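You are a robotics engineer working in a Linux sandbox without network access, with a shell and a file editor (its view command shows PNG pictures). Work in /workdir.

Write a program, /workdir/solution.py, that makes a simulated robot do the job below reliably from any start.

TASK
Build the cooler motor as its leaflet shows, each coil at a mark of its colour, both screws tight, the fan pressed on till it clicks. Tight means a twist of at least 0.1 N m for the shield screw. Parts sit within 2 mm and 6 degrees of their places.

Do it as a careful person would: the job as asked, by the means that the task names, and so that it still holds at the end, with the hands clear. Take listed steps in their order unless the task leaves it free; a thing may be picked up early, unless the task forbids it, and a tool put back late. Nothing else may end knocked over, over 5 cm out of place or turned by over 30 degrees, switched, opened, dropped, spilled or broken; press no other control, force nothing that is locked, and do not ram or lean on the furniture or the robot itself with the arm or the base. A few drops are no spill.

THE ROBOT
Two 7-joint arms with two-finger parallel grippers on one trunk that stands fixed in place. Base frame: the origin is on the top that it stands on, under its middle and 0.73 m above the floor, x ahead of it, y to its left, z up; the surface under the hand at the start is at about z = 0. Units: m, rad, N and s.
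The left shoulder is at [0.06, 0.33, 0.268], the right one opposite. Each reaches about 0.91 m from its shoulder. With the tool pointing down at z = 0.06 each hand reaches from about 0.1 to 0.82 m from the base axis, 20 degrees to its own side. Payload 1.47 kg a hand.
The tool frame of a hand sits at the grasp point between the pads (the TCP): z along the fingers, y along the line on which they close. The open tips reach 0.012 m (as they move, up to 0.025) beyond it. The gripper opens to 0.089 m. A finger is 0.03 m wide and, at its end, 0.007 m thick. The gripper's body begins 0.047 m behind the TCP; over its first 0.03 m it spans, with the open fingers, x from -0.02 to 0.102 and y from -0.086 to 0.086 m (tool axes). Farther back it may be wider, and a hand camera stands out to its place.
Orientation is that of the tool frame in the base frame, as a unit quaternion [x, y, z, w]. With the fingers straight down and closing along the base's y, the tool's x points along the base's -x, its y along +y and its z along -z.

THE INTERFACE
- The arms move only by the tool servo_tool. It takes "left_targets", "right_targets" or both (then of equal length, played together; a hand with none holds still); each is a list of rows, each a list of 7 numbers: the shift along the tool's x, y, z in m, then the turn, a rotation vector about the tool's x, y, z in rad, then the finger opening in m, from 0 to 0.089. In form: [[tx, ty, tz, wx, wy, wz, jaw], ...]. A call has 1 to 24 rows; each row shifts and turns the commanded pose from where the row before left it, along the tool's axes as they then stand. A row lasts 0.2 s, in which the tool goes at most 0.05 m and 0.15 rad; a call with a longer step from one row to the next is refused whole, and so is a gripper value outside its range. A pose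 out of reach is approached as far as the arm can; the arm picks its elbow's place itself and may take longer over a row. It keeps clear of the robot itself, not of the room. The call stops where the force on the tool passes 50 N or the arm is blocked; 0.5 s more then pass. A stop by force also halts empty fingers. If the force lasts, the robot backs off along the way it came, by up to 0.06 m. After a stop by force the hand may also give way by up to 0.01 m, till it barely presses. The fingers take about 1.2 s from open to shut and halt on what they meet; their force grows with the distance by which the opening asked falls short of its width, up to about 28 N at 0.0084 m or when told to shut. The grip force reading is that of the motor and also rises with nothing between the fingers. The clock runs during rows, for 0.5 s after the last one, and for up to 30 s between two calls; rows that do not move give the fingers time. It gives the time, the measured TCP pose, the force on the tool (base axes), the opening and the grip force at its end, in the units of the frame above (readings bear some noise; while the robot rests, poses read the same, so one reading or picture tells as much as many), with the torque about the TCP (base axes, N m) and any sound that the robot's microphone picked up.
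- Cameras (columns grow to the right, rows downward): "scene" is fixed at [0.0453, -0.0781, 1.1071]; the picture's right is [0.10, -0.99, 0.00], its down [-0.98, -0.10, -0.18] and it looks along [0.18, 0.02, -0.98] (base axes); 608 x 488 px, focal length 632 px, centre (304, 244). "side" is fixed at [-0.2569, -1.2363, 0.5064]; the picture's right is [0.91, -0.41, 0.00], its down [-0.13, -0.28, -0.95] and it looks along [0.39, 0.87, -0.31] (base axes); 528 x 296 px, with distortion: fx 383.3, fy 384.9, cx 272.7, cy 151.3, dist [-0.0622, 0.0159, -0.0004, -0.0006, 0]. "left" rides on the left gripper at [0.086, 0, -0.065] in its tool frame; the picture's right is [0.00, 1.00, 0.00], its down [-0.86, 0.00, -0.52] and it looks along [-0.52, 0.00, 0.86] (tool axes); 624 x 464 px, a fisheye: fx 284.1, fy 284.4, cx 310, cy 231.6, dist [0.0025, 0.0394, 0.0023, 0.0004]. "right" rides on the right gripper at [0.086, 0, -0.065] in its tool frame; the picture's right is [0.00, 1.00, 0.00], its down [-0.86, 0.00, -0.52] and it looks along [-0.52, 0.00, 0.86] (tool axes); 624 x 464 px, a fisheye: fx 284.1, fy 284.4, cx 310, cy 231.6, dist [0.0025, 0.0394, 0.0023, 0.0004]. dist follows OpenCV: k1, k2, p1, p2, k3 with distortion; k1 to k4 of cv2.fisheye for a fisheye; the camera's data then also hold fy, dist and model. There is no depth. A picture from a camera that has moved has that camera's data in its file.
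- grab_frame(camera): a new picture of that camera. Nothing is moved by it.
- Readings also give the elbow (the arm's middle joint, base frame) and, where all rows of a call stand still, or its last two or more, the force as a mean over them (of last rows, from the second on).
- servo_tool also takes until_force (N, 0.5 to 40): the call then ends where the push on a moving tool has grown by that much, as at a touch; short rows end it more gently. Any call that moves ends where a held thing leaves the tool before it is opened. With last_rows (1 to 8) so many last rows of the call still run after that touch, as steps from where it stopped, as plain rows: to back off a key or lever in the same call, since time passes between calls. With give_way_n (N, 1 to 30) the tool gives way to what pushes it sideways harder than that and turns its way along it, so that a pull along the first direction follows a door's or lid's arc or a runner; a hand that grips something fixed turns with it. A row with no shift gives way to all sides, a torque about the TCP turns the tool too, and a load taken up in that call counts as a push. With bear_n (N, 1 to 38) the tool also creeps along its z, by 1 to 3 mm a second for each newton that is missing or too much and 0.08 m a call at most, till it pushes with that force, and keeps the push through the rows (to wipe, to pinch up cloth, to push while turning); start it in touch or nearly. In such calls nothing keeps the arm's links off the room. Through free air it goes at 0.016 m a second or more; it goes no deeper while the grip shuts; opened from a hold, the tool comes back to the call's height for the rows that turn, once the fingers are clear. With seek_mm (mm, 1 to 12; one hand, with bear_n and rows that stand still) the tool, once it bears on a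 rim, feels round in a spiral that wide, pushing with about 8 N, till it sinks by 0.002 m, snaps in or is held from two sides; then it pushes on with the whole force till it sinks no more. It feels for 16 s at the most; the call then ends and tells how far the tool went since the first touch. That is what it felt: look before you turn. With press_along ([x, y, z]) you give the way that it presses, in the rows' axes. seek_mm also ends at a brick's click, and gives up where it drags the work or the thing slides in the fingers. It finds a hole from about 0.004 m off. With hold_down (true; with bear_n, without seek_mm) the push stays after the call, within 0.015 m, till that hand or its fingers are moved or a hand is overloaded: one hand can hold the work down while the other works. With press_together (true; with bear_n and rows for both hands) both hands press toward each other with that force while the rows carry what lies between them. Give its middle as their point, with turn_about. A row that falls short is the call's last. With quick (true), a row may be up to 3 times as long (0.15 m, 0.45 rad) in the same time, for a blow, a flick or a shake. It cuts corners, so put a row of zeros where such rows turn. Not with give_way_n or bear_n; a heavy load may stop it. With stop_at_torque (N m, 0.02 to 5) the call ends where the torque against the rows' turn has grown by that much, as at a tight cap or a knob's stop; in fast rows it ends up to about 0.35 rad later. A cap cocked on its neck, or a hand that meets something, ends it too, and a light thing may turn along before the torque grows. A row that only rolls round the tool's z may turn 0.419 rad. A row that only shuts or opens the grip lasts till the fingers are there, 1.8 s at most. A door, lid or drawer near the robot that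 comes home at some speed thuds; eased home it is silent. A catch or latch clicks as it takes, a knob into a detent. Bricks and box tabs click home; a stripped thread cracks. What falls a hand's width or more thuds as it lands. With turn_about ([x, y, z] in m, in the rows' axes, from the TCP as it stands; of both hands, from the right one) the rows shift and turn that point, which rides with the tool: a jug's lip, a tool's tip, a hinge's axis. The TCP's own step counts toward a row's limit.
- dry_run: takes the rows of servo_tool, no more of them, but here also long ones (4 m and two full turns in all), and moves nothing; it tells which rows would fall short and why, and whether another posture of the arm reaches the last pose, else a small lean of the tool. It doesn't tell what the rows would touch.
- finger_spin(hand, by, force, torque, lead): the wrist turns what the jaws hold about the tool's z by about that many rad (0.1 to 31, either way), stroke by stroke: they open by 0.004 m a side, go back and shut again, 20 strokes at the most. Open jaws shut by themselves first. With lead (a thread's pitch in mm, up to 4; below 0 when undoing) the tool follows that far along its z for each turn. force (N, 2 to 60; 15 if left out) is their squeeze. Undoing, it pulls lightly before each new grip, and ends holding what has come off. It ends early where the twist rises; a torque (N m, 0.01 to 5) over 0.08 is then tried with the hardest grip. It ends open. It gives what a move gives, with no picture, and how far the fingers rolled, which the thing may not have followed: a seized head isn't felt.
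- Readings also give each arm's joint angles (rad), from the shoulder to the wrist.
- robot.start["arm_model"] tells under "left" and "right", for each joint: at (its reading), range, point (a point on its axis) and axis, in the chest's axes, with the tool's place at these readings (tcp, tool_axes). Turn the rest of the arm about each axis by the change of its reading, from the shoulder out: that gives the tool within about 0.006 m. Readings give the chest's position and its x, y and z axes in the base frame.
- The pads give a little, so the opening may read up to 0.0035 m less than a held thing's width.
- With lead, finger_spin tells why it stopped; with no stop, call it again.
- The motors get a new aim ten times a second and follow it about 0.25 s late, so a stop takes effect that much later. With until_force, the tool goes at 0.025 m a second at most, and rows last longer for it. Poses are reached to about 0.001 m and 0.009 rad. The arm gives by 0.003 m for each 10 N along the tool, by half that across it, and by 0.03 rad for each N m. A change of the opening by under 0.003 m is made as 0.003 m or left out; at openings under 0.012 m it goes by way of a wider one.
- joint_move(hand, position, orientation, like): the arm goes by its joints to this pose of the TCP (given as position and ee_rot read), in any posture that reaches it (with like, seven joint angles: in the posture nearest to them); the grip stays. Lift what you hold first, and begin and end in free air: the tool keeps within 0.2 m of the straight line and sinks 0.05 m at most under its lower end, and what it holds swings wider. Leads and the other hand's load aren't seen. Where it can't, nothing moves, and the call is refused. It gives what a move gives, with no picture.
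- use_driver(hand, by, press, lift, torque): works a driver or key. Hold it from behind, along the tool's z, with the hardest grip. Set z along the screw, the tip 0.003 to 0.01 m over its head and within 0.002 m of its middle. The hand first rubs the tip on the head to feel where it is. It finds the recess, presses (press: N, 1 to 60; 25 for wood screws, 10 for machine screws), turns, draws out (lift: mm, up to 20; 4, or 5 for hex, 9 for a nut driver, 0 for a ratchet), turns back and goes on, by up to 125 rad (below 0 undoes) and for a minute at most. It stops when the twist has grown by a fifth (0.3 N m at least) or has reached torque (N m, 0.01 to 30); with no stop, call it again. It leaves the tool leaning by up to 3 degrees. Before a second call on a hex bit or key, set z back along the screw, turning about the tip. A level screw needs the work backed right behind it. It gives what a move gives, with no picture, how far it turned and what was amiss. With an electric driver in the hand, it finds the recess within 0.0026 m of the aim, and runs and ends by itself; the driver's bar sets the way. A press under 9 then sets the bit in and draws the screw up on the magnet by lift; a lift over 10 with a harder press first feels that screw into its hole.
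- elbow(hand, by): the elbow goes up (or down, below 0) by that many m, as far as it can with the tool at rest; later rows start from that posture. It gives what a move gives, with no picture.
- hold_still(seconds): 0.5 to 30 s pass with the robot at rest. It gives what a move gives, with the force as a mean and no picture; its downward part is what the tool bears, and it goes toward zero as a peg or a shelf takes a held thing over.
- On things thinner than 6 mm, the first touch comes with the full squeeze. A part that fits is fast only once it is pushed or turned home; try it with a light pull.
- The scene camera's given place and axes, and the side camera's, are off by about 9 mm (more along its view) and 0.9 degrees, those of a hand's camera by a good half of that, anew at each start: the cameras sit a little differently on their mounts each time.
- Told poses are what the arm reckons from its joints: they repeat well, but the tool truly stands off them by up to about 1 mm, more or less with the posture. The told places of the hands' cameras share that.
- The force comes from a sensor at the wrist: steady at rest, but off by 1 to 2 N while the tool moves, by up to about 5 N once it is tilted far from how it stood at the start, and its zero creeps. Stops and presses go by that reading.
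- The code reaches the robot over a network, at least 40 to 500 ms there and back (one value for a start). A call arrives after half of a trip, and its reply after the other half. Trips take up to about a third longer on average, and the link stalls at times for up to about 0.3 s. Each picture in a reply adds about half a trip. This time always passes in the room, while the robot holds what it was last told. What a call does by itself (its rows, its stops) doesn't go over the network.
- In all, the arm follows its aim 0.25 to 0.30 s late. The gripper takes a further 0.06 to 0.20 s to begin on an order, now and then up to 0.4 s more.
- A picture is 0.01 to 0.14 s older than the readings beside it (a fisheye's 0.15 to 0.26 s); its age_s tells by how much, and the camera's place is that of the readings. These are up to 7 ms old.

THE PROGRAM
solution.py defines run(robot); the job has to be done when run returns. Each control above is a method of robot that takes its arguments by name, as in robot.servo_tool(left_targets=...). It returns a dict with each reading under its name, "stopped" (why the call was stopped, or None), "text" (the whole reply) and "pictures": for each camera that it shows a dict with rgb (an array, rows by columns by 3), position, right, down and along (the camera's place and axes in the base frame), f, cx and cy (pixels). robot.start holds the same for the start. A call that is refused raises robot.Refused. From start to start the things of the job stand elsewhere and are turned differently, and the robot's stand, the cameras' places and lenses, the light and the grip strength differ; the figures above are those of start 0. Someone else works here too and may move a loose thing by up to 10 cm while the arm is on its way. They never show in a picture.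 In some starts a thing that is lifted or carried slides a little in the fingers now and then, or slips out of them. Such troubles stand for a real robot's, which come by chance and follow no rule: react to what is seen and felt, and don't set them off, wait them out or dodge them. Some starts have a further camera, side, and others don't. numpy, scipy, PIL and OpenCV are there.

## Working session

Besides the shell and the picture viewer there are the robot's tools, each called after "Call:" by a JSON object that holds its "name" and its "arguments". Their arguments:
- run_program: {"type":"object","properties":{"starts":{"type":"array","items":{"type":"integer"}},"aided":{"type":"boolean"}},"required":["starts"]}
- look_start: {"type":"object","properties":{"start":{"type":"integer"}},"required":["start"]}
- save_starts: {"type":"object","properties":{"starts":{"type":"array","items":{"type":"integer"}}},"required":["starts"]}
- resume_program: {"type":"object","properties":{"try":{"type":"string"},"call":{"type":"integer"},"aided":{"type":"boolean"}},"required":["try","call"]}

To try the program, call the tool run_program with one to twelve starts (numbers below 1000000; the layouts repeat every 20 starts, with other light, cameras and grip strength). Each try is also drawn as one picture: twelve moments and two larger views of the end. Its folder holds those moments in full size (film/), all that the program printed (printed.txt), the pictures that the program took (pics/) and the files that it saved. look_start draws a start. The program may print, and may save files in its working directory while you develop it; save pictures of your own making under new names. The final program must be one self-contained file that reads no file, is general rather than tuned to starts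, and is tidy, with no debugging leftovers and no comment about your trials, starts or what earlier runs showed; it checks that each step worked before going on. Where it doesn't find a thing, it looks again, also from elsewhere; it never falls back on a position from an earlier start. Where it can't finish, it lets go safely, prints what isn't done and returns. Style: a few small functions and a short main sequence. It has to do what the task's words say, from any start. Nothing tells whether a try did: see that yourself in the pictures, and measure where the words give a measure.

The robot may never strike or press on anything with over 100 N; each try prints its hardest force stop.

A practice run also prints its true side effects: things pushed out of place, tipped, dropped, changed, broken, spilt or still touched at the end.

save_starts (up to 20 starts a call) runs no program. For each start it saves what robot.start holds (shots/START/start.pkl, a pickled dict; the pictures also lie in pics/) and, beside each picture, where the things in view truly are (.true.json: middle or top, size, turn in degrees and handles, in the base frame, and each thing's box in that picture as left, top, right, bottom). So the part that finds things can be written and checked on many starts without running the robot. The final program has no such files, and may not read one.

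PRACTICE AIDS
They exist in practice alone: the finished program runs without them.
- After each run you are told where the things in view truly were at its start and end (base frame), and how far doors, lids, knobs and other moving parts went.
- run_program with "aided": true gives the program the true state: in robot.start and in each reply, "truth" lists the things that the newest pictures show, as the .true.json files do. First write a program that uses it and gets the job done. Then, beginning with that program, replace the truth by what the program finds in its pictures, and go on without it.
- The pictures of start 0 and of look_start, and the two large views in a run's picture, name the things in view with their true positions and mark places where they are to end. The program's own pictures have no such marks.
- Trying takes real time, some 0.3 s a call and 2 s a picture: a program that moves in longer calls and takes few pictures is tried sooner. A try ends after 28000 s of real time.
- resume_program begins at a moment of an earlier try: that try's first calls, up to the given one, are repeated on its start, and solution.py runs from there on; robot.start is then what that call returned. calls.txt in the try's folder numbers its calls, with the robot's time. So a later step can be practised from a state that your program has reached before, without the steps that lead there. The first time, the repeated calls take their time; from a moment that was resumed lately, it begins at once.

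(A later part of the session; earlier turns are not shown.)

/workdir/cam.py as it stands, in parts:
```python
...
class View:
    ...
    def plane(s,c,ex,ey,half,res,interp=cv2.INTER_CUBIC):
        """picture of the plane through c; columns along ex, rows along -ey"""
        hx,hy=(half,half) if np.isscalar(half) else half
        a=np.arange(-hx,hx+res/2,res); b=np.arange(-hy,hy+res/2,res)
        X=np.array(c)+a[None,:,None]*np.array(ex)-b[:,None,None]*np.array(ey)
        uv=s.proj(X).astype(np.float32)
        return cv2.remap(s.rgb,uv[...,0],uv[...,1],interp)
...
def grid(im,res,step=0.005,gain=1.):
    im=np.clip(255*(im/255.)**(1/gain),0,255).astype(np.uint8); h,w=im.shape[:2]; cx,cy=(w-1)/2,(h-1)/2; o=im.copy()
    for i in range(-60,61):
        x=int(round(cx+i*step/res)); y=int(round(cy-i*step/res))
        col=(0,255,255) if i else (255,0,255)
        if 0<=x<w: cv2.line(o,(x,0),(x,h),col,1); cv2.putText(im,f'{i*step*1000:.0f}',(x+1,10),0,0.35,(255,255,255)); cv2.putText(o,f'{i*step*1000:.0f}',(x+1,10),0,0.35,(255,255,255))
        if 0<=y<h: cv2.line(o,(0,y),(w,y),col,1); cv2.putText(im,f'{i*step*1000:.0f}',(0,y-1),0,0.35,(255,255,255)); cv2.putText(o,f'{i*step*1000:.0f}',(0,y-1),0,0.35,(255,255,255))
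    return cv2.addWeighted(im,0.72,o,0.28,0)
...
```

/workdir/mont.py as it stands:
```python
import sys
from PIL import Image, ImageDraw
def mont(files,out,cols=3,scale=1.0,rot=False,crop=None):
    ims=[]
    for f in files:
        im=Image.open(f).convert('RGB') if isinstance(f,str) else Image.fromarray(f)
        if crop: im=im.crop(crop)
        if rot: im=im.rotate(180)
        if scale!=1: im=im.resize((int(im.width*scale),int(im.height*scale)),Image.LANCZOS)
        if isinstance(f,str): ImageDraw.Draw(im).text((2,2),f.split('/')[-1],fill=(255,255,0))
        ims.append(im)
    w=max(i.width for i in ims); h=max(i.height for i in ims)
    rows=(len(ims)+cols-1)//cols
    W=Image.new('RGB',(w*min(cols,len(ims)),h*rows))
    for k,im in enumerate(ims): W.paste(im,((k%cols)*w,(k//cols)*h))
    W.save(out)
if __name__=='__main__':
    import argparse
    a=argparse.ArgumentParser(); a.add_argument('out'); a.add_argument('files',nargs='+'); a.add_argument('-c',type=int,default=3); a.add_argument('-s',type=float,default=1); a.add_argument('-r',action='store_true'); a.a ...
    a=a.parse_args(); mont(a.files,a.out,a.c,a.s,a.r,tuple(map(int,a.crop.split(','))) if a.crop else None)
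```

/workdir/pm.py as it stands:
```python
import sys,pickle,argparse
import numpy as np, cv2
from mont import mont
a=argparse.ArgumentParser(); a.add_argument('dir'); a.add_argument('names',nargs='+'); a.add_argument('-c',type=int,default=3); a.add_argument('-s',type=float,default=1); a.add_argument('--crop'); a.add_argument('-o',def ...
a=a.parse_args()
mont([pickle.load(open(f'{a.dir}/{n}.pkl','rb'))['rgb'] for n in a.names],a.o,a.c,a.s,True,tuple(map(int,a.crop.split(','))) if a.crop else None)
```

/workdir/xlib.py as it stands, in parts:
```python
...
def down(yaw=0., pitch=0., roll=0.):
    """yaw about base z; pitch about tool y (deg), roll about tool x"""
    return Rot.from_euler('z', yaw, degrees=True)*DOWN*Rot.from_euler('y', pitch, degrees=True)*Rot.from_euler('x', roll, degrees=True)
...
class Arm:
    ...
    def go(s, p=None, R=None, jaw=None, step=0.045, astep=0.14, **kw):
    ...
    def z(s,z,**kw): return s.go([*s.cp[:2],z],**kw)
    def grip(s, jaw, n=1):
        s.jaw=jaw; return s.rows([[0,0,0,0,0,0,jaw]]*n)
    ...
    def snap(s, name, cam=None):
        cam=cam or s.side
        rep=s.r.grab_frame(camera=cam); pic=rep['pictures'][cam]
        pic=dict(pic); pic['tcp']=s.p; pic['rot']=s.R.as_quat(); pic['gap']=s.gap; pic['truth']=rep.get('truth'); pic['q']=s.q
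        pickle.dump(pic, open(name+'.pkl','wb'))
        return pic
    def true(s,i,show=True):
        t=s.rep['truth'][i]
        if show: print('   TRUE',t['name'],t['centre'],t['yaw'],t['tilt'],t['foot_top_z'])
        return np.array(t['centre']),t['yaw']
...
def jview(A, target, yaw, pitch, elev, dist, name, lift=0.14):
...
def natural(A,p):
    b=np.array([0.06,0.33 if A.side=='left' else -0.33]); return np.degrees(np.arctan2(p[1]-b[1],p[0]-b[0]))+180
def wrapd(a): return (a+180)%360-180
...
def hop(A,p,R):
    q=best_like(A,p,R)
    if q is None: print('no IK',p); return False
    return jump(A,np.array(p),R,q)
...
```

Call:
{"name": "resume_program", "arguments": {"try": "007_start2", "call": 327, "aided": true}}

```text
start 2: the program ran to its end; ended at 518 s after 68 calls; force stops 0; side effects: cm driver is still touched; picture: runs/009_start2/film.png
truly, at the start (base frame, m): blued spring washer middle [0.24, -0.172, 0.015], turned -90.0 degrees; sealed motor bearing middle [0.24, -0.227, 0.018], turned -90.0 degrees; red pole coil middle [0.095, 0.012, 0.02], turned -175.0 degrees; yellow pole coil middle [0.315, 0.139, 0.02], turned 35.0 degrees; red pole coil middle [0.201, 0.061, 0.02], turned 92.0 degrees; yellow pole coil middle [0.251, 0.21, 0.02], turned 17.0 degrees; red pole coil middle [0.135, 0.133, 0.02], turned 54.0 degrees; yellow pole coil middle [0.255, 0.146, 0.02], turned -119.0 degrees; red pole coil middle [0.204, 0.364, 0.02], turned -127.0 degrees; yellow pole coil middle [0.393, 0.289, 0.02], turned -18.0 degrees; cage rotor middle [0.168, -0.107, 0.042], turned -63.0 degrees; brass rotor spacer middle [0.227, 0.01, 0.005], turned 99.0 degrees; sealed motor bearing middle [0.24, -0.283, 0.018], turned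 -90.0 degrees; upper motor shield middle [0.435, 0.175, 0.013], turned -10.0 degrees; black water slinger middle [0.466, -0.048, 0.003], turned -112.0 degrees; shield screw middle [0.498, -0.203, 0.004], turned 91.0 degrees
truly, at the end (base frame, m): blued spring washer middle [0.355, 0.01, 0.005], turned -92.0 degrees; sealed motor bearing middle [0.355, 0.01, 0.01], turned -89.0 degrees; red pole coil middle [0.12, -0.063, 0.02], turned -179.0 degrees; yellow pole coil middle [0.379, 0.034, 0.03], turned 45.0 degrees; red pole coil middle [0.391, 0.01, 0.03], turned 0.0 degrees; yellow pole coil middle [0.33, 0.035, 0.03], turned 135.0 degrees; red pole coil middle [0.166, 0.106, 0.012], turned 52.0 degrees; yellow pole coil middle [0.255, 0.146, 0.02], turned -119.0 degrees; red pole coil middle [0.204, 0.364, 0.02], turned -127.0 degrees; yellow pole coil middle [0.33, -0.015, 0.03], turned -135.0 degrees; cage rotor middle [0.355, 0.01, 0.049], turned -63.0 degrees; brass rotor spacer middle [0.225, -0.025, 0.005], turned -99.0 degrees; sealed motor bearing middle [0.355, 0.01, 0.048], turned -89.0 degrees; upper motor shield middle [0.355, 0.01, 0.055], turned -90.0 degrees; black water slinger middle [0.466, -0.048, 0.003], turned -112.0 degrees; shield screw middle [0.498, -0.203, 0.004], turned 91.0 degrees
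430.3 p [ 515.5 -211.7   38.8] F [0.3 0.2 0.2] M [-0.06 -0.01  0.06] gap 0.0221 gf 0.1 STOP
[ 0.5147 -0.2112  0.0286]
grip r t 433.4 p [ 514.5 -211.    38.7] F [0.2 0.2 0.3] M [-0.05 -0.03  0.06] gap 0.0 gf 22.4 
lift r t 435.3 p [ 514.6 -212.1  108.4] F [0.2 0.1 0.1] M [-0.04 -0.02  0.04] gap 0.0 gf 22.1 
over r t 442.2 p [354.6 -77.1  91. ] F [ 0.2 -0.3  0.8] M [-0.02  0.02  0.02] gap 0.0 gf 22.2 
   TRUE shield screw [0.498, -0.203, 0.004] 91.0 81 [-0.004, 0.012]
touch r t 447.6 p [354.2 -77.3  68.6] F [ 0.  -0.4  1.3] M [-0.05  0.01  0.02] gap 0.0 gf 22.4 STOP
head z 0.05563119691142848
   TRUE shield screw [0.498, -0.203, 0.004] 91.0 81 [-0.004, 0.012]
   TRUE shield screw [0.498, -0.203, 0.004] 91.0 81 [-0.004, 0.012]
table r t 458.9 p [ 398.  -148.1   26.7] F [ 0.1 -0.8  0. ] M [-0.03  0.11 -0.05] gap 0.0231 gf 0.1 STOP
[ 0.3981 -0.1479  0.0286]
grip r t 461.4 p [ 397.9 -147.9   27.8] F [ 0.4 -0.6 -0.8] M [-0.02  0.09 -0.05] gap 0.0107 gf 27.9 
   >> 463.5 ['stopped in row 5 (right hand): the held thing left the tool; the commanded pose is now the measured one']
lift r t 463.5 p [ 397.8 -147.6  110.1] F [ 0.2 -0.2 -0.7] M [-0.05  0.06 -0.01] gap 0.0 gf 22.0 STOP
over r t 469.4 p [354.9  98.8  92.4] F [ 0.5 -0.5 -0.1] M [ 0.06  0.06 -0.02] gap 0.0 gf 22.1 
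   TRUE shield screw [0.498, -0.203, 0.004] 91.0 81 [-0.004, 0.012]
touch r t 475.1 p [354.2  98.   68.6] F [ 0.1 -0.2 -0.4] M [ 0.03  0.02 -0.01] gap 0.0 gf 22.0 STOP
head z 0.05563127980894285
   TRUE shield screw [0.498, -0.203, 0.004] 91.0 81 [-0.004, 0.012]
   TRUE shield screw [0.498, -0.203, 0.004] 91.0 81 [-0.004, 0.012]
driver r t 485.9 p [ 324.3 -290.4   28.1] F [-0.2 -0.5  0.2] M [0.03 0.02 0.02] gap 0.0319 gf 28.2 
lift r t 487.8 p [ 324.1 -290.3  159.8] F [ 0.3 -0.2 -0.8] M [0.02 0.04 0.02] gap 0.0319 gf 27.9 
offer r t 492.5 p [329.7 -49.9 260. ] F [ 0.1 -0.3  0.7] M [-0.12  0.01  0.04] gap 0.0315 gf 28.3 
taken l t 500.8 p [330.5  -4.5 290.6] F [0.5 2.7 0. ] M [0.1  0.01 0.02] gap 0.0309 gf 27.9 
giver r t 500.8 p [329.9 -51.  260.6] F [-0.2 -2.8  1.6] M [-0.07 -0.02  0.04] gap 0.0315 gf 27.5 
held l t 503.3 p [330.5  -5.  290.7] F [ 0.1  0.2 -0.1] M [ 0.05 -0.02  0.02] gap 0.0309 gf 28.0 
tip0 like [ 0.5559 -0.4392  0.      2.8764  1.2894  0.6755  1.0757] q [ 0.565 -0.438 -0.009  2.875  1.285  0.674  1.079] [0.0001 0.0005 0.0003] None 509.4
tip1 like [0.4396 0.2211 0.     2.1118 0.6336 1.3734 0.6508] q [0.424 0.222 0.016 2.114 0.634 1.37  0.653] [-0.0003 -0.0001 -0.0004] None 513.7
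```

```bash
cd /workdir; head -3 runs/009_start2/printed.txt | cut -c1-200; python3 pm.py runs/009_start2 sp1 sg1 sp2 sg2 so2 dg t0 t2 t3 t4 tip0 tip1 -c 4 --crop 112,40,512,440 -s 1.1
```

```text
table r t 430.3 p [ 515.5 -211.7   38.8] F [0.3 0.2 0.2] M [-0.06 -0.01  0.06] gap 0.0221 gf 0.1 STOP
[ 0.5147 -0.2112  0.0286]
grip r t 433.4 p [ 514.5 -211.    38.7] F [0.2 0.2 0.3] M [-0.05 -0.03  0.06] gap 0.0 gf 22.4 
```

View /workdir/v/a.jpg

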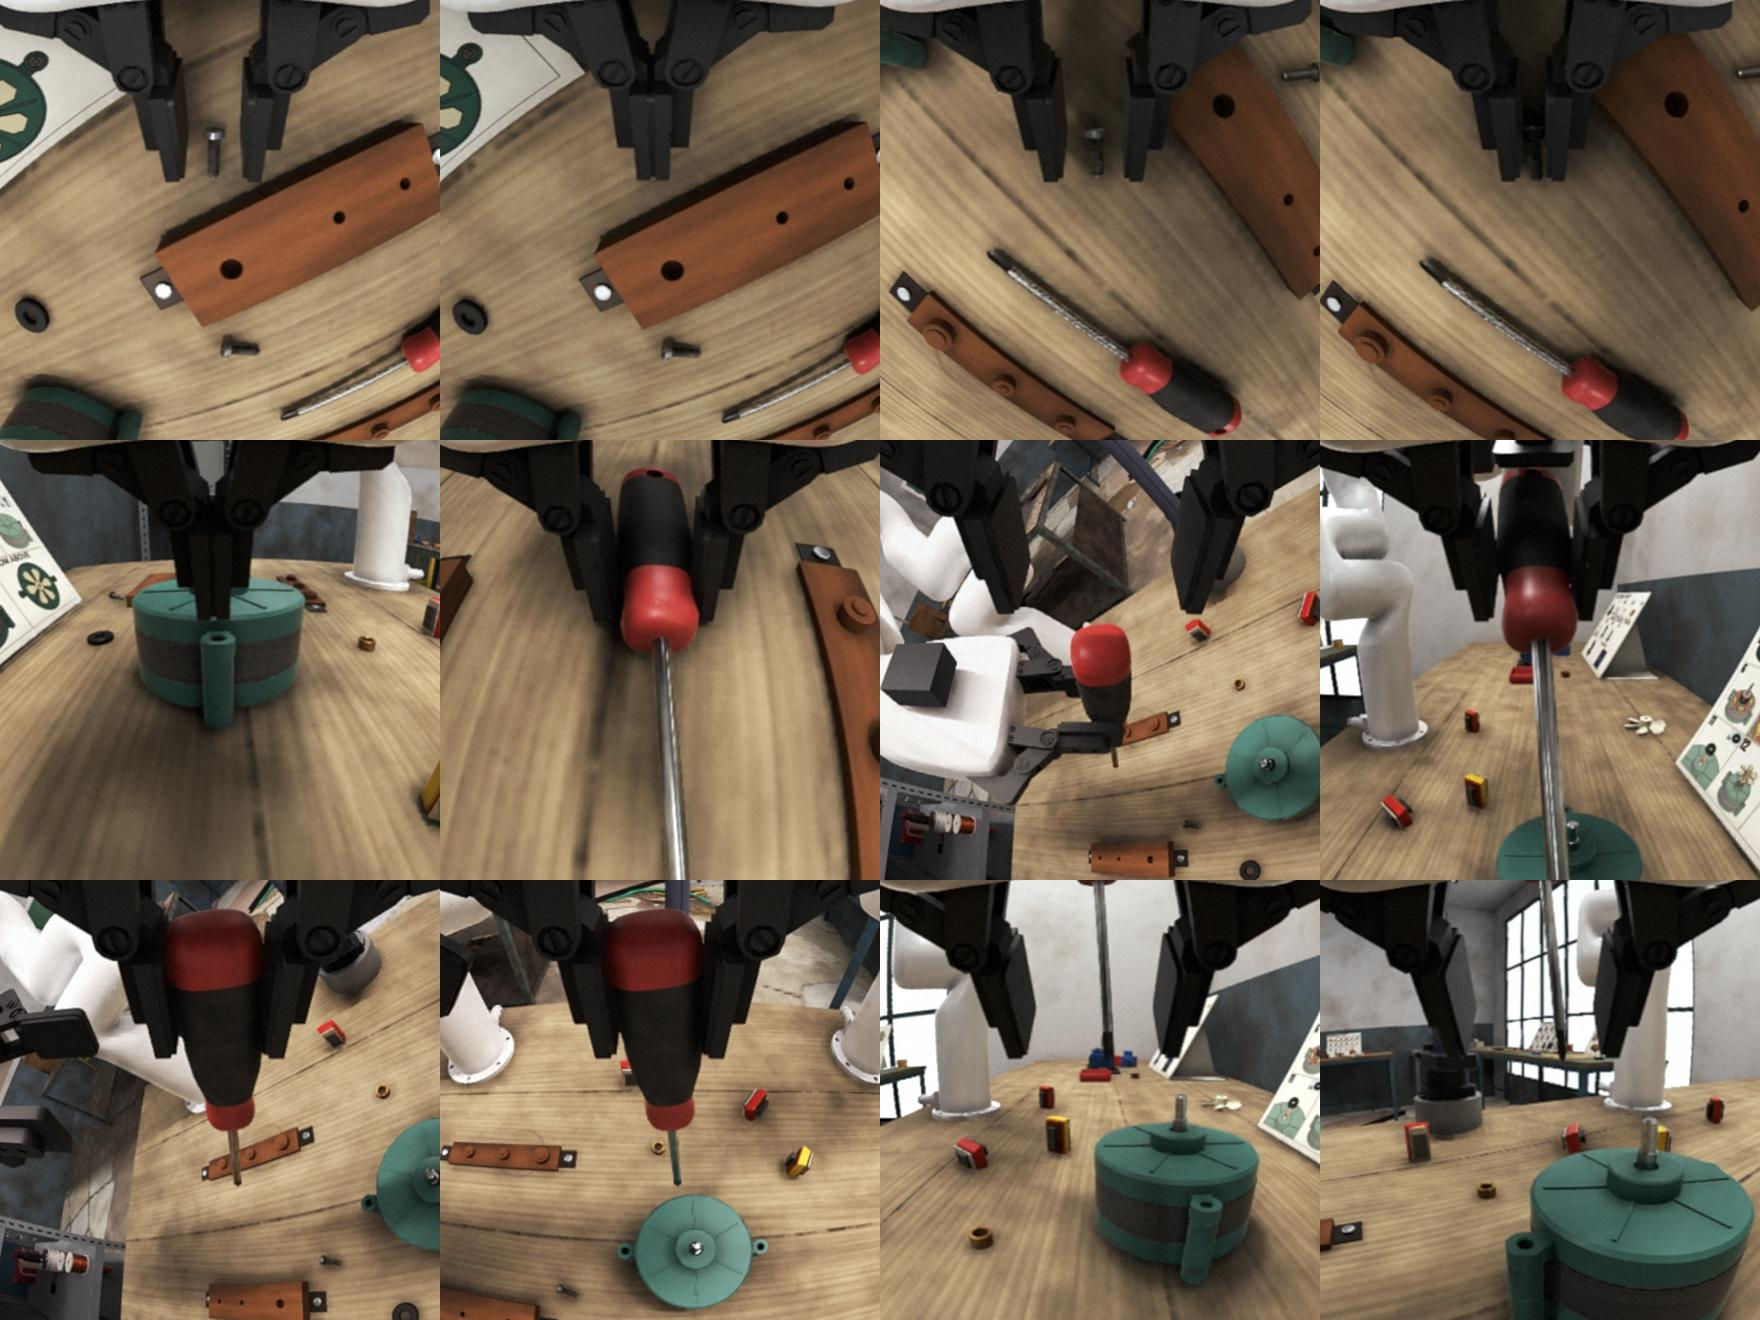

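```bash
cd /workdir
cat > e9.py <<'E'
def run(robot):
    L=Arm(robot,'left'); R=Arm(robot,'right')
    hop(L,[0.33,0.08,0.16],down(180))
    for g in (0.03,0.089):
        L.grip(g); jview(R,[0.33,0.08,0.21],90,-45,0,0.24,f'gs{int(g*1000)}')
    hop(L,[0.33,0.08,0.16],down(90))
    for g in (0.03,0.089,0.0):
        L.grip(g); R.snap(f'gf{int(g*1000)}')
    hop(L,[0.33,0.35,0.2],down(180))
    jview(R,[0.0,0.0,0.1],110,-45,10,0.25,'post0'); jview(R,[0.0,0.0,0.1],180,-45,10,0.25,'post1',0.2)
    hop(R,[0.3,-0.4,0.25],down(180))
    n=0
    for it in range(36):
        ok=[i for i in range(2,10) if L.rep['truth'][i]['tilt']<5 and 0.22<np.hypot(*(L.true(i,False)[0][:2]-[0.06,0.33])) and L.true(i,False)[0][0]>0.11 and np.hypot(*(L.true(i,False)[0][:2]-[0.355,0.01]))>0.09]
        if not ok: break
        i=ok[it%len(ok)]; c,y=L.true(i,False); mode=it%3
        sg=min((90,-90),key=lambda s:abs(wrapd(y+s-natural(L,c))))
        deep=mode==2; z=0.058 if not deep else 0.04
        if not hop(L,[*c[:2],0.11],down(y+sg)): continue
        L.grip(0.04); L.z(z+0.03); c2,_=L.true(i,False)
        if np.linalg.norm(c2-c)>0.002: print('moved early',i,c,c2); L.z(0.11); continue
        L.z(z); L.grip(0); c2,_=L.true(i,False)
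        if L.gap<0.01: print('moved late',i,c,c2); L.z(0.11); continue
        def rel(tag):
            t=L.rep['truth'][i]; r=L.R.inv().apply(np.array(t['centre'])-L.p)*1000
            return f"{tag}:{r[0]:.0f},{r[1]:.0f},{r[2]:.0f}/{t['tilt']}"+('!' if L.rep['stopped'] else '')
        log=[rel('grip')]
        if mode==0:
            for k in range(4): L.z(z+0.018*(k+1)); log.append(rel(f'u{k}'))
        else: L.z(z+0.072,step=0.02); log.append(rel('up'))
        if L.gap>0.01:
            p=L.cp.copy(); L.go(p+[0.05,0.12,0],step=0.03); log.append(rel('out')); L.go(p,step=0.03); log.append(rel('back')); L.snap(f'held{it}')
        if L.gap>0.01: L.z(z+0.008); L.z(z-0.003,step=0.002,until_force=3); log.append(rel('down')); L.grip(0.04)
        L.z(0.12); print(it,i,mode,L.rep['t'],' '.join(log))
E
cat xlib.py e9.py > solution.py
```

```text
(no output)
```

Call:
{"name": "run_program", "arguments": {"starts": [2], "aided": true}}

```text
start 2: the program ran to its end; ended at 728 s after 505 calls; force stops 0; side effects: none; picture: runs/010_start2/film.png
truly, at the start (base frame, m): blued spring washer middle [0.24, -0.172, 0.015], turned -90.0 degrees; sealed motor bearing middle [0.24, -0.227, 0.018], turned -90.0 degrees; red pole coil middle [0.095, 0.012, 0.02], turned -175.0 degrees; yellow pole coil middle [0.315, 0.139, 0.02], turned 35.0 degrees; red pole coil middle [0.201, 0.061, 0.02], turned 92.0 degrees; yellow pole coil middle [0.251, 0.21, 0.02], turned 17.0 degrees; red pole coil middle [0.135, 0.133, 0.02], turned 54.0 degrees; yellow pole coil middle [0.255, 0.146, 0.02], turned -119.0 degrees; red pole coil middle [0.204, 0.364, 0.02], turned -127.0 degrees; yellow pole coil middle [0.393, 0.289, 0.02], turned -18.0 degrees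; cage rotor middle [0.168, -0.107, 0.042], turned -63.0 degrees; brass rotor spacer middle [0.227, 0.01, 0.005], turned 99.0 degrees; sealed motor bearing middle [0.24, -0.283, 0.018], turned -90.0 degrees; upper motor shield middle [0.435, 0.175, 0.013], turned -10.0 degrees; black water slinger middle [0.466, -0.048, 0.003], turned -112.0 degrees; shield screw middle [0.498, -0.203, 0.004], turned 91.0 degrees
truly, at the end (base frame, m): blued spring washer middle [0.24, -0.172, 0.015], turned -90.0 degrees; sealed motor bearing middle [0.24, -0.227, 0.018], turned -90.0 degrees; red pole coil middle [0.095, 0.012, 0.02], turned -175.0 degrees; yellow pole coil middle [0.324, 0.141, 0.02], turned 35.0 degrees; red pole coil middle [0.203, 0.066, 0.02], turned 92.0 degrees; yellow pole coil middle [0.222, 0.239, 0.012], turned 53.0 degrees; red pole coil middle [0.135, 0.133, 0.02], turned 54.0 degrees; yellow pole coil middle [0.198, 0.17, 0.02], turned -120.0 degrees; red pole coil middle [0.204, 0.364, 0.02], turned -127.0 degrees; yellow pole coil middle [0.397, 0.29, 0.02], turned -18.0 degrees; cage rotor middle [0.168, -0.107, 0.042], turned -63.0 degrees; brass rotor spacer middle [0.227, 0.01, 0.005], turned 99.0 degrees; sealed motor bearing middle [0.24, -0.283, 0.018], turned -90.0 degrees; upper motor shield middle [0.435, 0.175, 0.013], turned -10.0 degrees; black water slinger middle [0.466, -0.048, 0.003], turned -112.0 degrees; shield screw middle [0.498, -0.203, 0.004], turned 91.0 degrees
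out:-0,-1,38/2 back:0,-1,38/1 down:0,-1,38/1!
13 4 1 305.8 grip:-1,-1,38/2 up:-0,-1,38/2 out:-0,-1,38/2 back:-0,-1,38/2 down:-0,-1,38/2!
14 5 2 324.5 grip:-1,0,20/0 up:-0,1,20/0 out:0,-0,20/0 back:0,-0,20/0 down:-0,0,20/0!
   >> 336.4 ['stopped in row 1 (left hand): the held thing left the tool; the commanded pose is now the measured one']
15 9 0 337.3 grip:-1,1,37/1 u0:-1,1,38/1 u1:-0,0,38/1 u2:-0,1,37/1 u3:1,1,110/0!
16 3 1 357.1 grip:0,-1,38/1 up:0,-1,38/1 out:0,-0,38/1 back:0,-1,38/1 down:-0,-1,38/1!
17 4 2 376.3 grip:0,0,20/0 up:-0,0,20/0 out:0,0,20/0 back:-0,-0,20/0 down:0,0,20/0!
18 5 0 398.9 grip:1,-0,38/0 u0:1,-1,38/0 u1:1,-1,38/0 u2:1,-1,38/0 u3:1,-1,38/0 out:1,-1,39/0 back:0,-1,38/0 down:0,-1,39/0!
19 9 1 419.6 grip:-1,1,38/1 up:-0,1,37/1 out:-0,1,38/1 back:-0,0,38/1 down:0,1,38/1!
20 3 2 437.6 grip:0,-0,20/0 up:0,-0,20/0 out:0,0,20/0 back:0,-0,20/0 down:-0,0,20/0!
21 4 0 460.1 grip:-0,-1,38/2 u0:-1,-1,38/2 u1:-0,-1,38/2 u2:-1,-1,39/2 u3:-0,-1,38/2 out:0,-1,38/2 back:-0,-0,38/2 down:-0,-1,38/2!
   >> 469.9 ['stopped in row 4 (left hand): the held thing left the tool; the commanded pose is now the measured one']
22 5 1 470.9 grip:1,-1,38/1 up:-39,23,118/90!
23 9 2 493.1 grip:-1,-0,19/0 up:-0,-0,19/0 out:-1,-1,19/0 back:-1,-0,20/0 down:-1,0,19/0!
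24 3 0 514.8 grip:0,-1,38/1 u0:-1,-1,38/1 u1:0,-1,38/1 u2:-0,-1,38/1 u3:0,-1,38/1 out:0,-1,37/1 back:-0,-0,38/1 down:0,-1,38/1!
25 4 1 533.1 grip:0,-1,38/1 up:0,-0,37/1 out:0,-1,38/1 back:0,-1,37/1 down:1,-1,38/1!
26 9 2 550.9 grip:-0,-0,20/0 up:0,0,19/0 out:-0,0,20/0 back:0,-0,20/0 down:0,-0,20/0!
27 3 0 571.9 grip:0,-1,38/1 u0:-1,-1,38/1 u1:-0,-1,38/1 u2:-0,-1,38/1 u3:-0,-1,38/1 out:0,-1,38/1 back:0,-1,38/1 down:0,-1,38/1!
28 4 1 590.6 grip:0,-1,38/1 up:-0,-1,37/1 out:-1,-1,38/1 back:-1,-1,37/1 down:-0,-1,38/1!
29 9 2 608.2 grip:-0,0,19/0 up:-0,-0,20/0 out:0,0,20/0 back:-0,0,19/0 down:-0,-0,19/0!
30 3 0 629.5 grip:-1,-1,38/0 u0:0,-2,38/0 u1:-1,-1,37/0 u2:-1,-1,37/0 u3:-1,-1,38/0 out:-0,-1,38/0 back:-1,-1,38/0 down:-1,-1,38/0!
31 4 1 649.9 grip:0,-1,38/1 up:-0,-1,37/1 out:-0,-1,38/1 back:-1,-1,38/1 down:-0,-1,38/1!
32 9 2 667.7 grip:-0,0,20/0 up:-0,0,20/0 out:0,0,20/0 back:-0,-0,20/0 down:0,0,20/0!
33 3 0 689.5 grip:-1,-1,38/1 u0:-0,-1,38/1 u1:-0,-1,39/1 u2:-1,-1,38/1 u3:-0,-1,38/1 out:-1,-1,38/1 back:-1,-1,39/1 down:-0,-1,38/1!
34 4 1 710.4 grip:-0,-1,38/0 up:0,-2,39/0 out:-0,-1,39/1 back:0,-1,38/1 down:-0,-2,38/1!
35 9 2 728.0 grip:0,-0,21/0 up:-1,-0,20/0 out:-1,-0,21/0 back:-0,0,20/0 down:-0,-0,20/0!
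```

```bash
cd /workdir; D=$(ls -d runs/* | tail -1); echo $D; grep -v like $D/printed.txt | cut -c1-160 | head -24
cat > t8.py <<E
from cam import *
from mont import mont
D='$D/'
d=np.array([-0.0025, -0.0034, -0.0027, -0.007 , -0.0047,  0.009 ]); r=0.0005; ex,ey,ez=np.eye(3)
ims=[View(D+n+'.pkl',d).plane([0.33,0.08-o,0.16+0.09],ex,ez,0.125,r) for n,o in (('gs30',0.02),('gf30',0.015),('gf89',0.015))]
ims+=[View(D+'gf0.pkl',d).plane([0.33,0.08-0.015,0.16+0.09],ex,ez,0.125,r),View(D+'post0.pkl',d).plane([0,0,0.125],ex,ez,0.125,r),View(D+'post1.pkl',d).plane([0.0,0,0.125],ey,ez,0.125,r)]
mont([grid(i,r,0.02,1.7) for i in ims],'v/a.jpg',3)
E
python3 t8.py
```

```text
runs/010_start2
REFUSED it found no way there; nothing moved
0 3 0 60.9 grip:0,-2,38/1 u0:0,-1,37/1 u1:0,-1,38/1 u2:0,-2,38/1 u3:-0,-0,38/1 out:0,-1,38/1 back:1,-1,37/1 down:0,-1,37/1!
1 4 1 80.3 grip:0,-1,38/1 up:0,-1,37/1 out:-0,-1,38/1 back:-0,-2,40/1 down:-0,-2,40/1!
2 5 2 99.4 grip:-0,-0,20/0 up:-0,-0,21/0 out:-0,-0,20/0 back:0,1,20/0 down:-0,1,20/0!
moved early 7 [0.255 0.146 0.02 ] [0.198 0.17  0.02 ]
4 3 1 124.0 grip:0,-2,38/1 up:0,-2,38/1 out:0,-1,40/1 back:1,-1,40/1 down:-0,-1,40/1!
5 4 2 144.2 grip:-0,0,20/0 up:0,-0,20/0 out:-1,-1,20/0 back:-0,-0,20/0 down:-0,-0,20/0!
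6 5 0 165.4 grip:0,-1,39/1 u0:0,-1,38/1 u1:-0,-1,38/1 u2:0,-1,38/1 u3:-0,-1,38/1 out:0,-1,39/1 back:-0,-1,39/1 down:0,-1,39/0!
7 9 1 185.3 grip:1,1,38/1 up:0,2,38/1 out:1,0,38/1 back:0,1,38/1 down:1,1,38/1!
8 3 2 204.5 grip:0,0,21/0 up:0,0,20/0 out:0,0,21/0 back:-0,0,20/0 down:1,-0,21/0!
9 4 0 226.8 grip:0,-1,38/2 u0:-0,-1,38/2 u1:-0,-1,38/2 u2:-0,-0,38/2 u3:0,-1,37/2 out:-0,-1,39/2 back:-0,-0,39/2 down:0,-0,38/2!
10 5 1 245.9 grip:-1,-1,37/1 up:-1,-1,37/1 out:-1,-1,38/1 back:-0,-0,37/1 down:-0,-1,37/1!
11 9 2 264.9 grip:0,0,20/0 up:-0,-0,20/0 out:-0,0,20/0 back:-0,-0,20/0 down:0,-0,20/0!
12 3 0 286.1 grip:-1,-1,38/1 u0:-1,-1,38/2 u1:-0,-1,38/1 u2:-0,-0,38/2 u3:-1,-1,38/1 out:-0,-1,38/2 back:0,-1,38/1 down:0,-1,38/1!
13 4 1 305.8 grip:-1,-1,38/2 up:-0,-1,38/2 out:-0,-1,38/2 back:-0,-1,38/2 down:-0,-1,38/2!
14 5 2 324.5 grip:-1,0,20/0 up:-0,1,20/0 out:0,-0,20/0 back:0,-0,20/0 down:-0,0,20/0!
   >> 336.4 ['stopped in row 1 (left hand): the held thing left the tool; the commanded pose is now the measured one']
15 9 0 337.3 grip:-1,1,37/1 u0:-1,1,38/1 u1:-0,0,38/1 u2:-0,1,37/1 u3:1,1,110/0!
16 3 1 357.1 grip:0,-1,38/1 up:0,-1,38/1 out:0,-0,38/1 back:0,-1,38/1 down:-0,-1,38/1!
17 4 2 376.3 grip:0,0,20/0 up:-0,0,20/0 out:0,0,20/0 back:-0,-0,20/0 down:0,0,20/0!
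18 5 0 398.9 grip:1,-0,38/0 u0:1,-1,38/0 u1:1,-1,38/0 u2:1,-1,38/0 u3:1,-1,38/0 out:1,-1,39/0 back:0,-1,38/0 down:0,-1,39/0!
19 9 1 419.6 grip:-1,1,38/1 up:-0,1,37/1 out:-0,1,38/1 back:-0,0,38/1 down:0,1,38/1!
20 3 2 437.6 grip:0,-0,20/0 up:0,-0,20/0 out:0,0,20/0 back:0,-0,20/0 down:-0,0,20/0!
21 4 0 460.1 grip:-0,-1,38/2 u0:-1,-1,38/2 u1:-0,-1,38/2 u2:-1,-1,39/2 u3:-0,-1,38/2 out:0,-1,38/2 back:-0,-0,38/2 down:-0,-1,38/2!Traceback (most recent call last):
  File "/workdir/t8.py", line 6, in <module>
    ims+=[View(D+'gf0.pkl',d).plane([0.33,0.08-0.015,0.16+0.09],ex,ez,0.125,r),View(D+'post0.pkl',d).plane([0,0,0.125],ex,ez,0.125,r),View(D+'post1.pkl',d).plane([0.0,0,0.125],ey,ez,0.125,r)]
                                                                               ~~~~^^^^^^^^^^^^^^^^^
  File "/workdir/cam.py", line 7, in __init__
    if isinstance(pic,str): pic=pickle.load(open(pic,'rb'))
                                            ~~~~^^^^^^^^^^
FileNotFoundError: [Errno 2] No such file or directory: 'runs/010_start2/post0.pkl'
```

View /workdir/v/a.jpg

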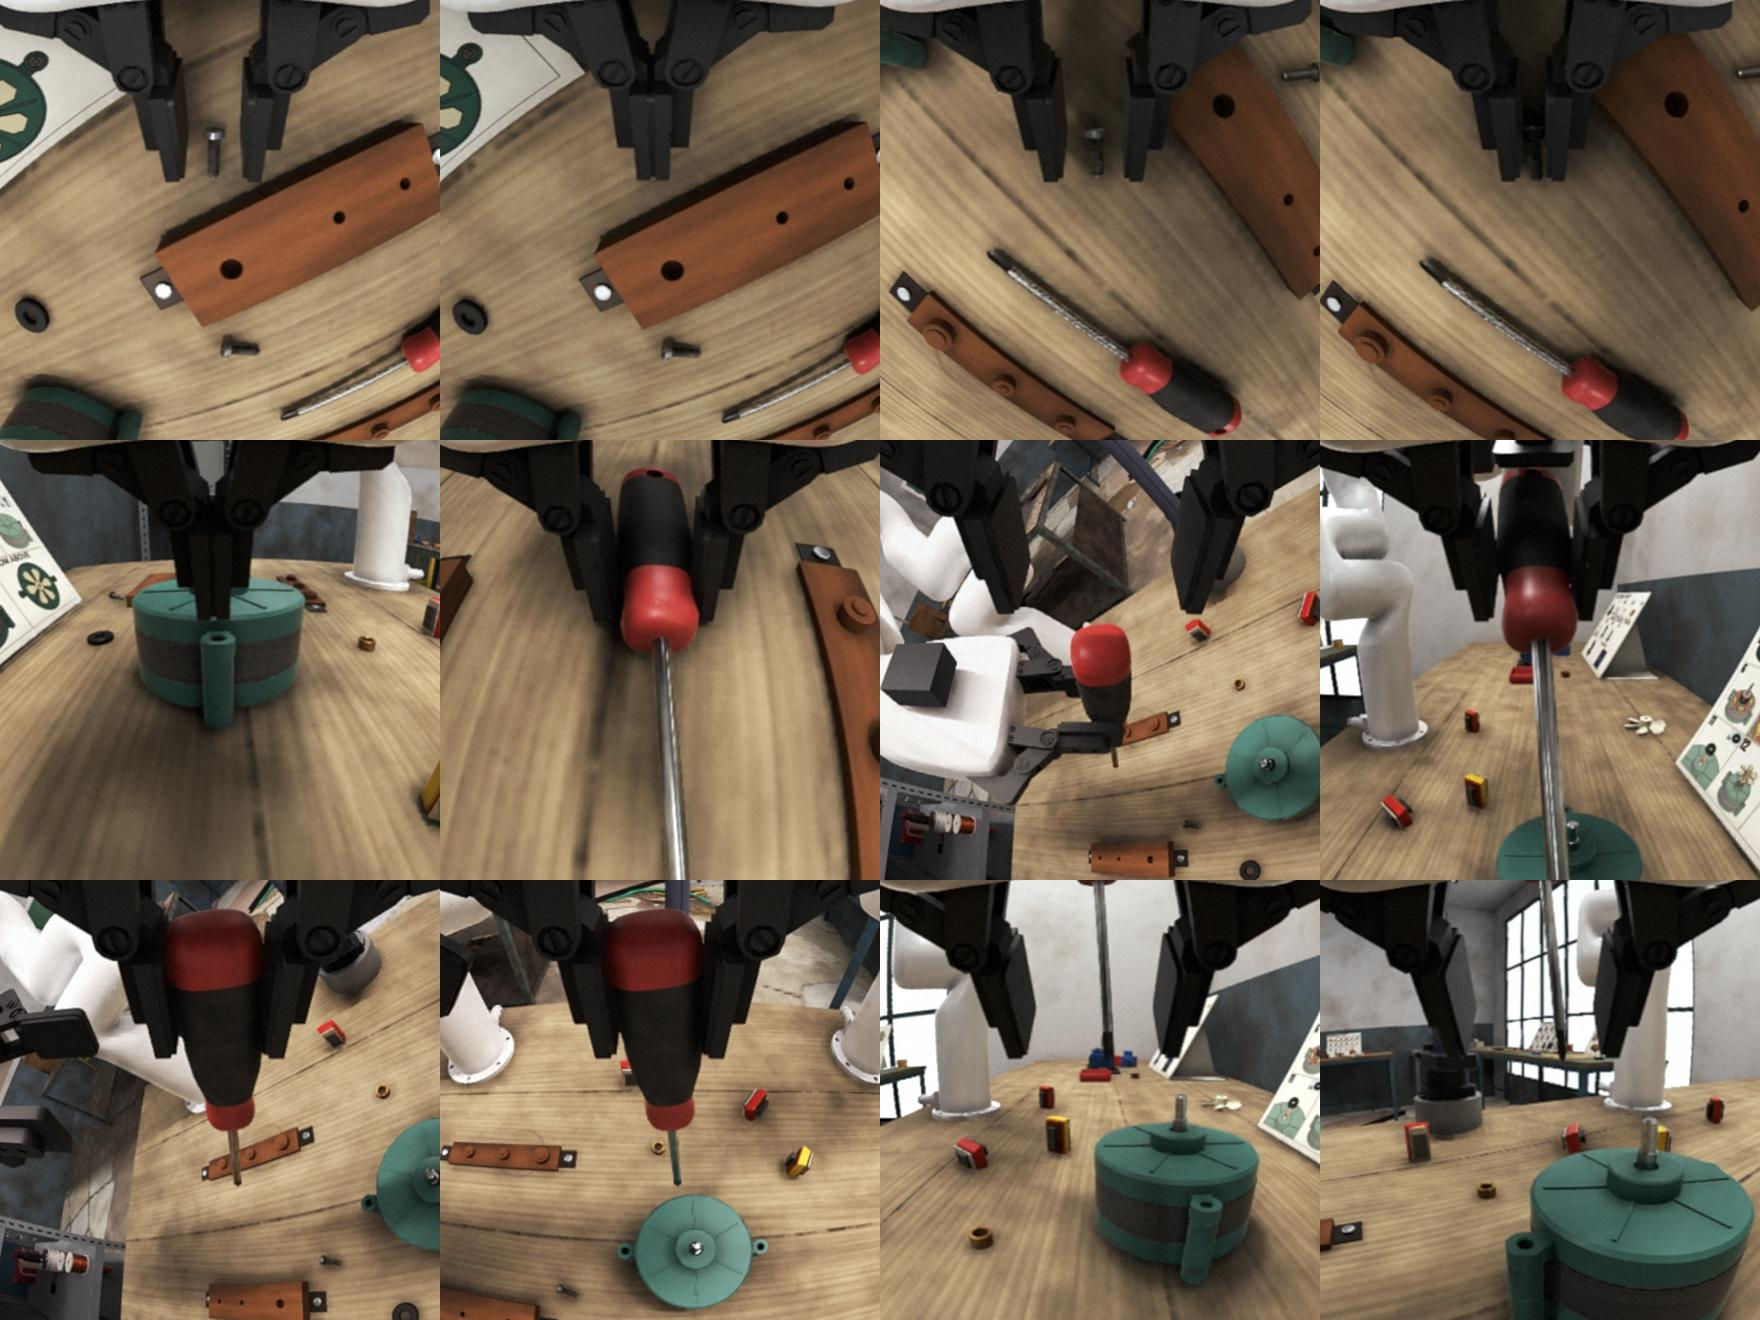

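```bash
cd /workdir
sed -i "s/View(D+'post0.pkl',d).plane(\[0,0,0.125\],ex,ez,0.125,r)/View('runs\/007_start2\/o0.pkl',np.array([-0.0016,-0.0019,0.0072,-0.0025,0.008,-0.0037])).plane([0,0,0.125],ey,ez,0.125,r)/" t8.py; python3 t8.py; python3 -c "
from PIL import Image
im=Image.open('v/a.jpg'); s=Image.open('shots/0/pics/000_side.png').crop((60,0,440,250)).resize((760,500),Image.LANCZOS)
import glob
fs=sorted(glob.glob('shots/*/pics/000_side.png')); print(len(fs))
W=Image.new('RGB',(1503,1002+300)); W.paste(im,(0,0))
for i,k in enumerate((1,4,9)): W.paste(Image.open(f'shots/{k}/pics/000_side.png'),(i*501,1002))
W.save('v/a.jpg')"
```

```text
20
```

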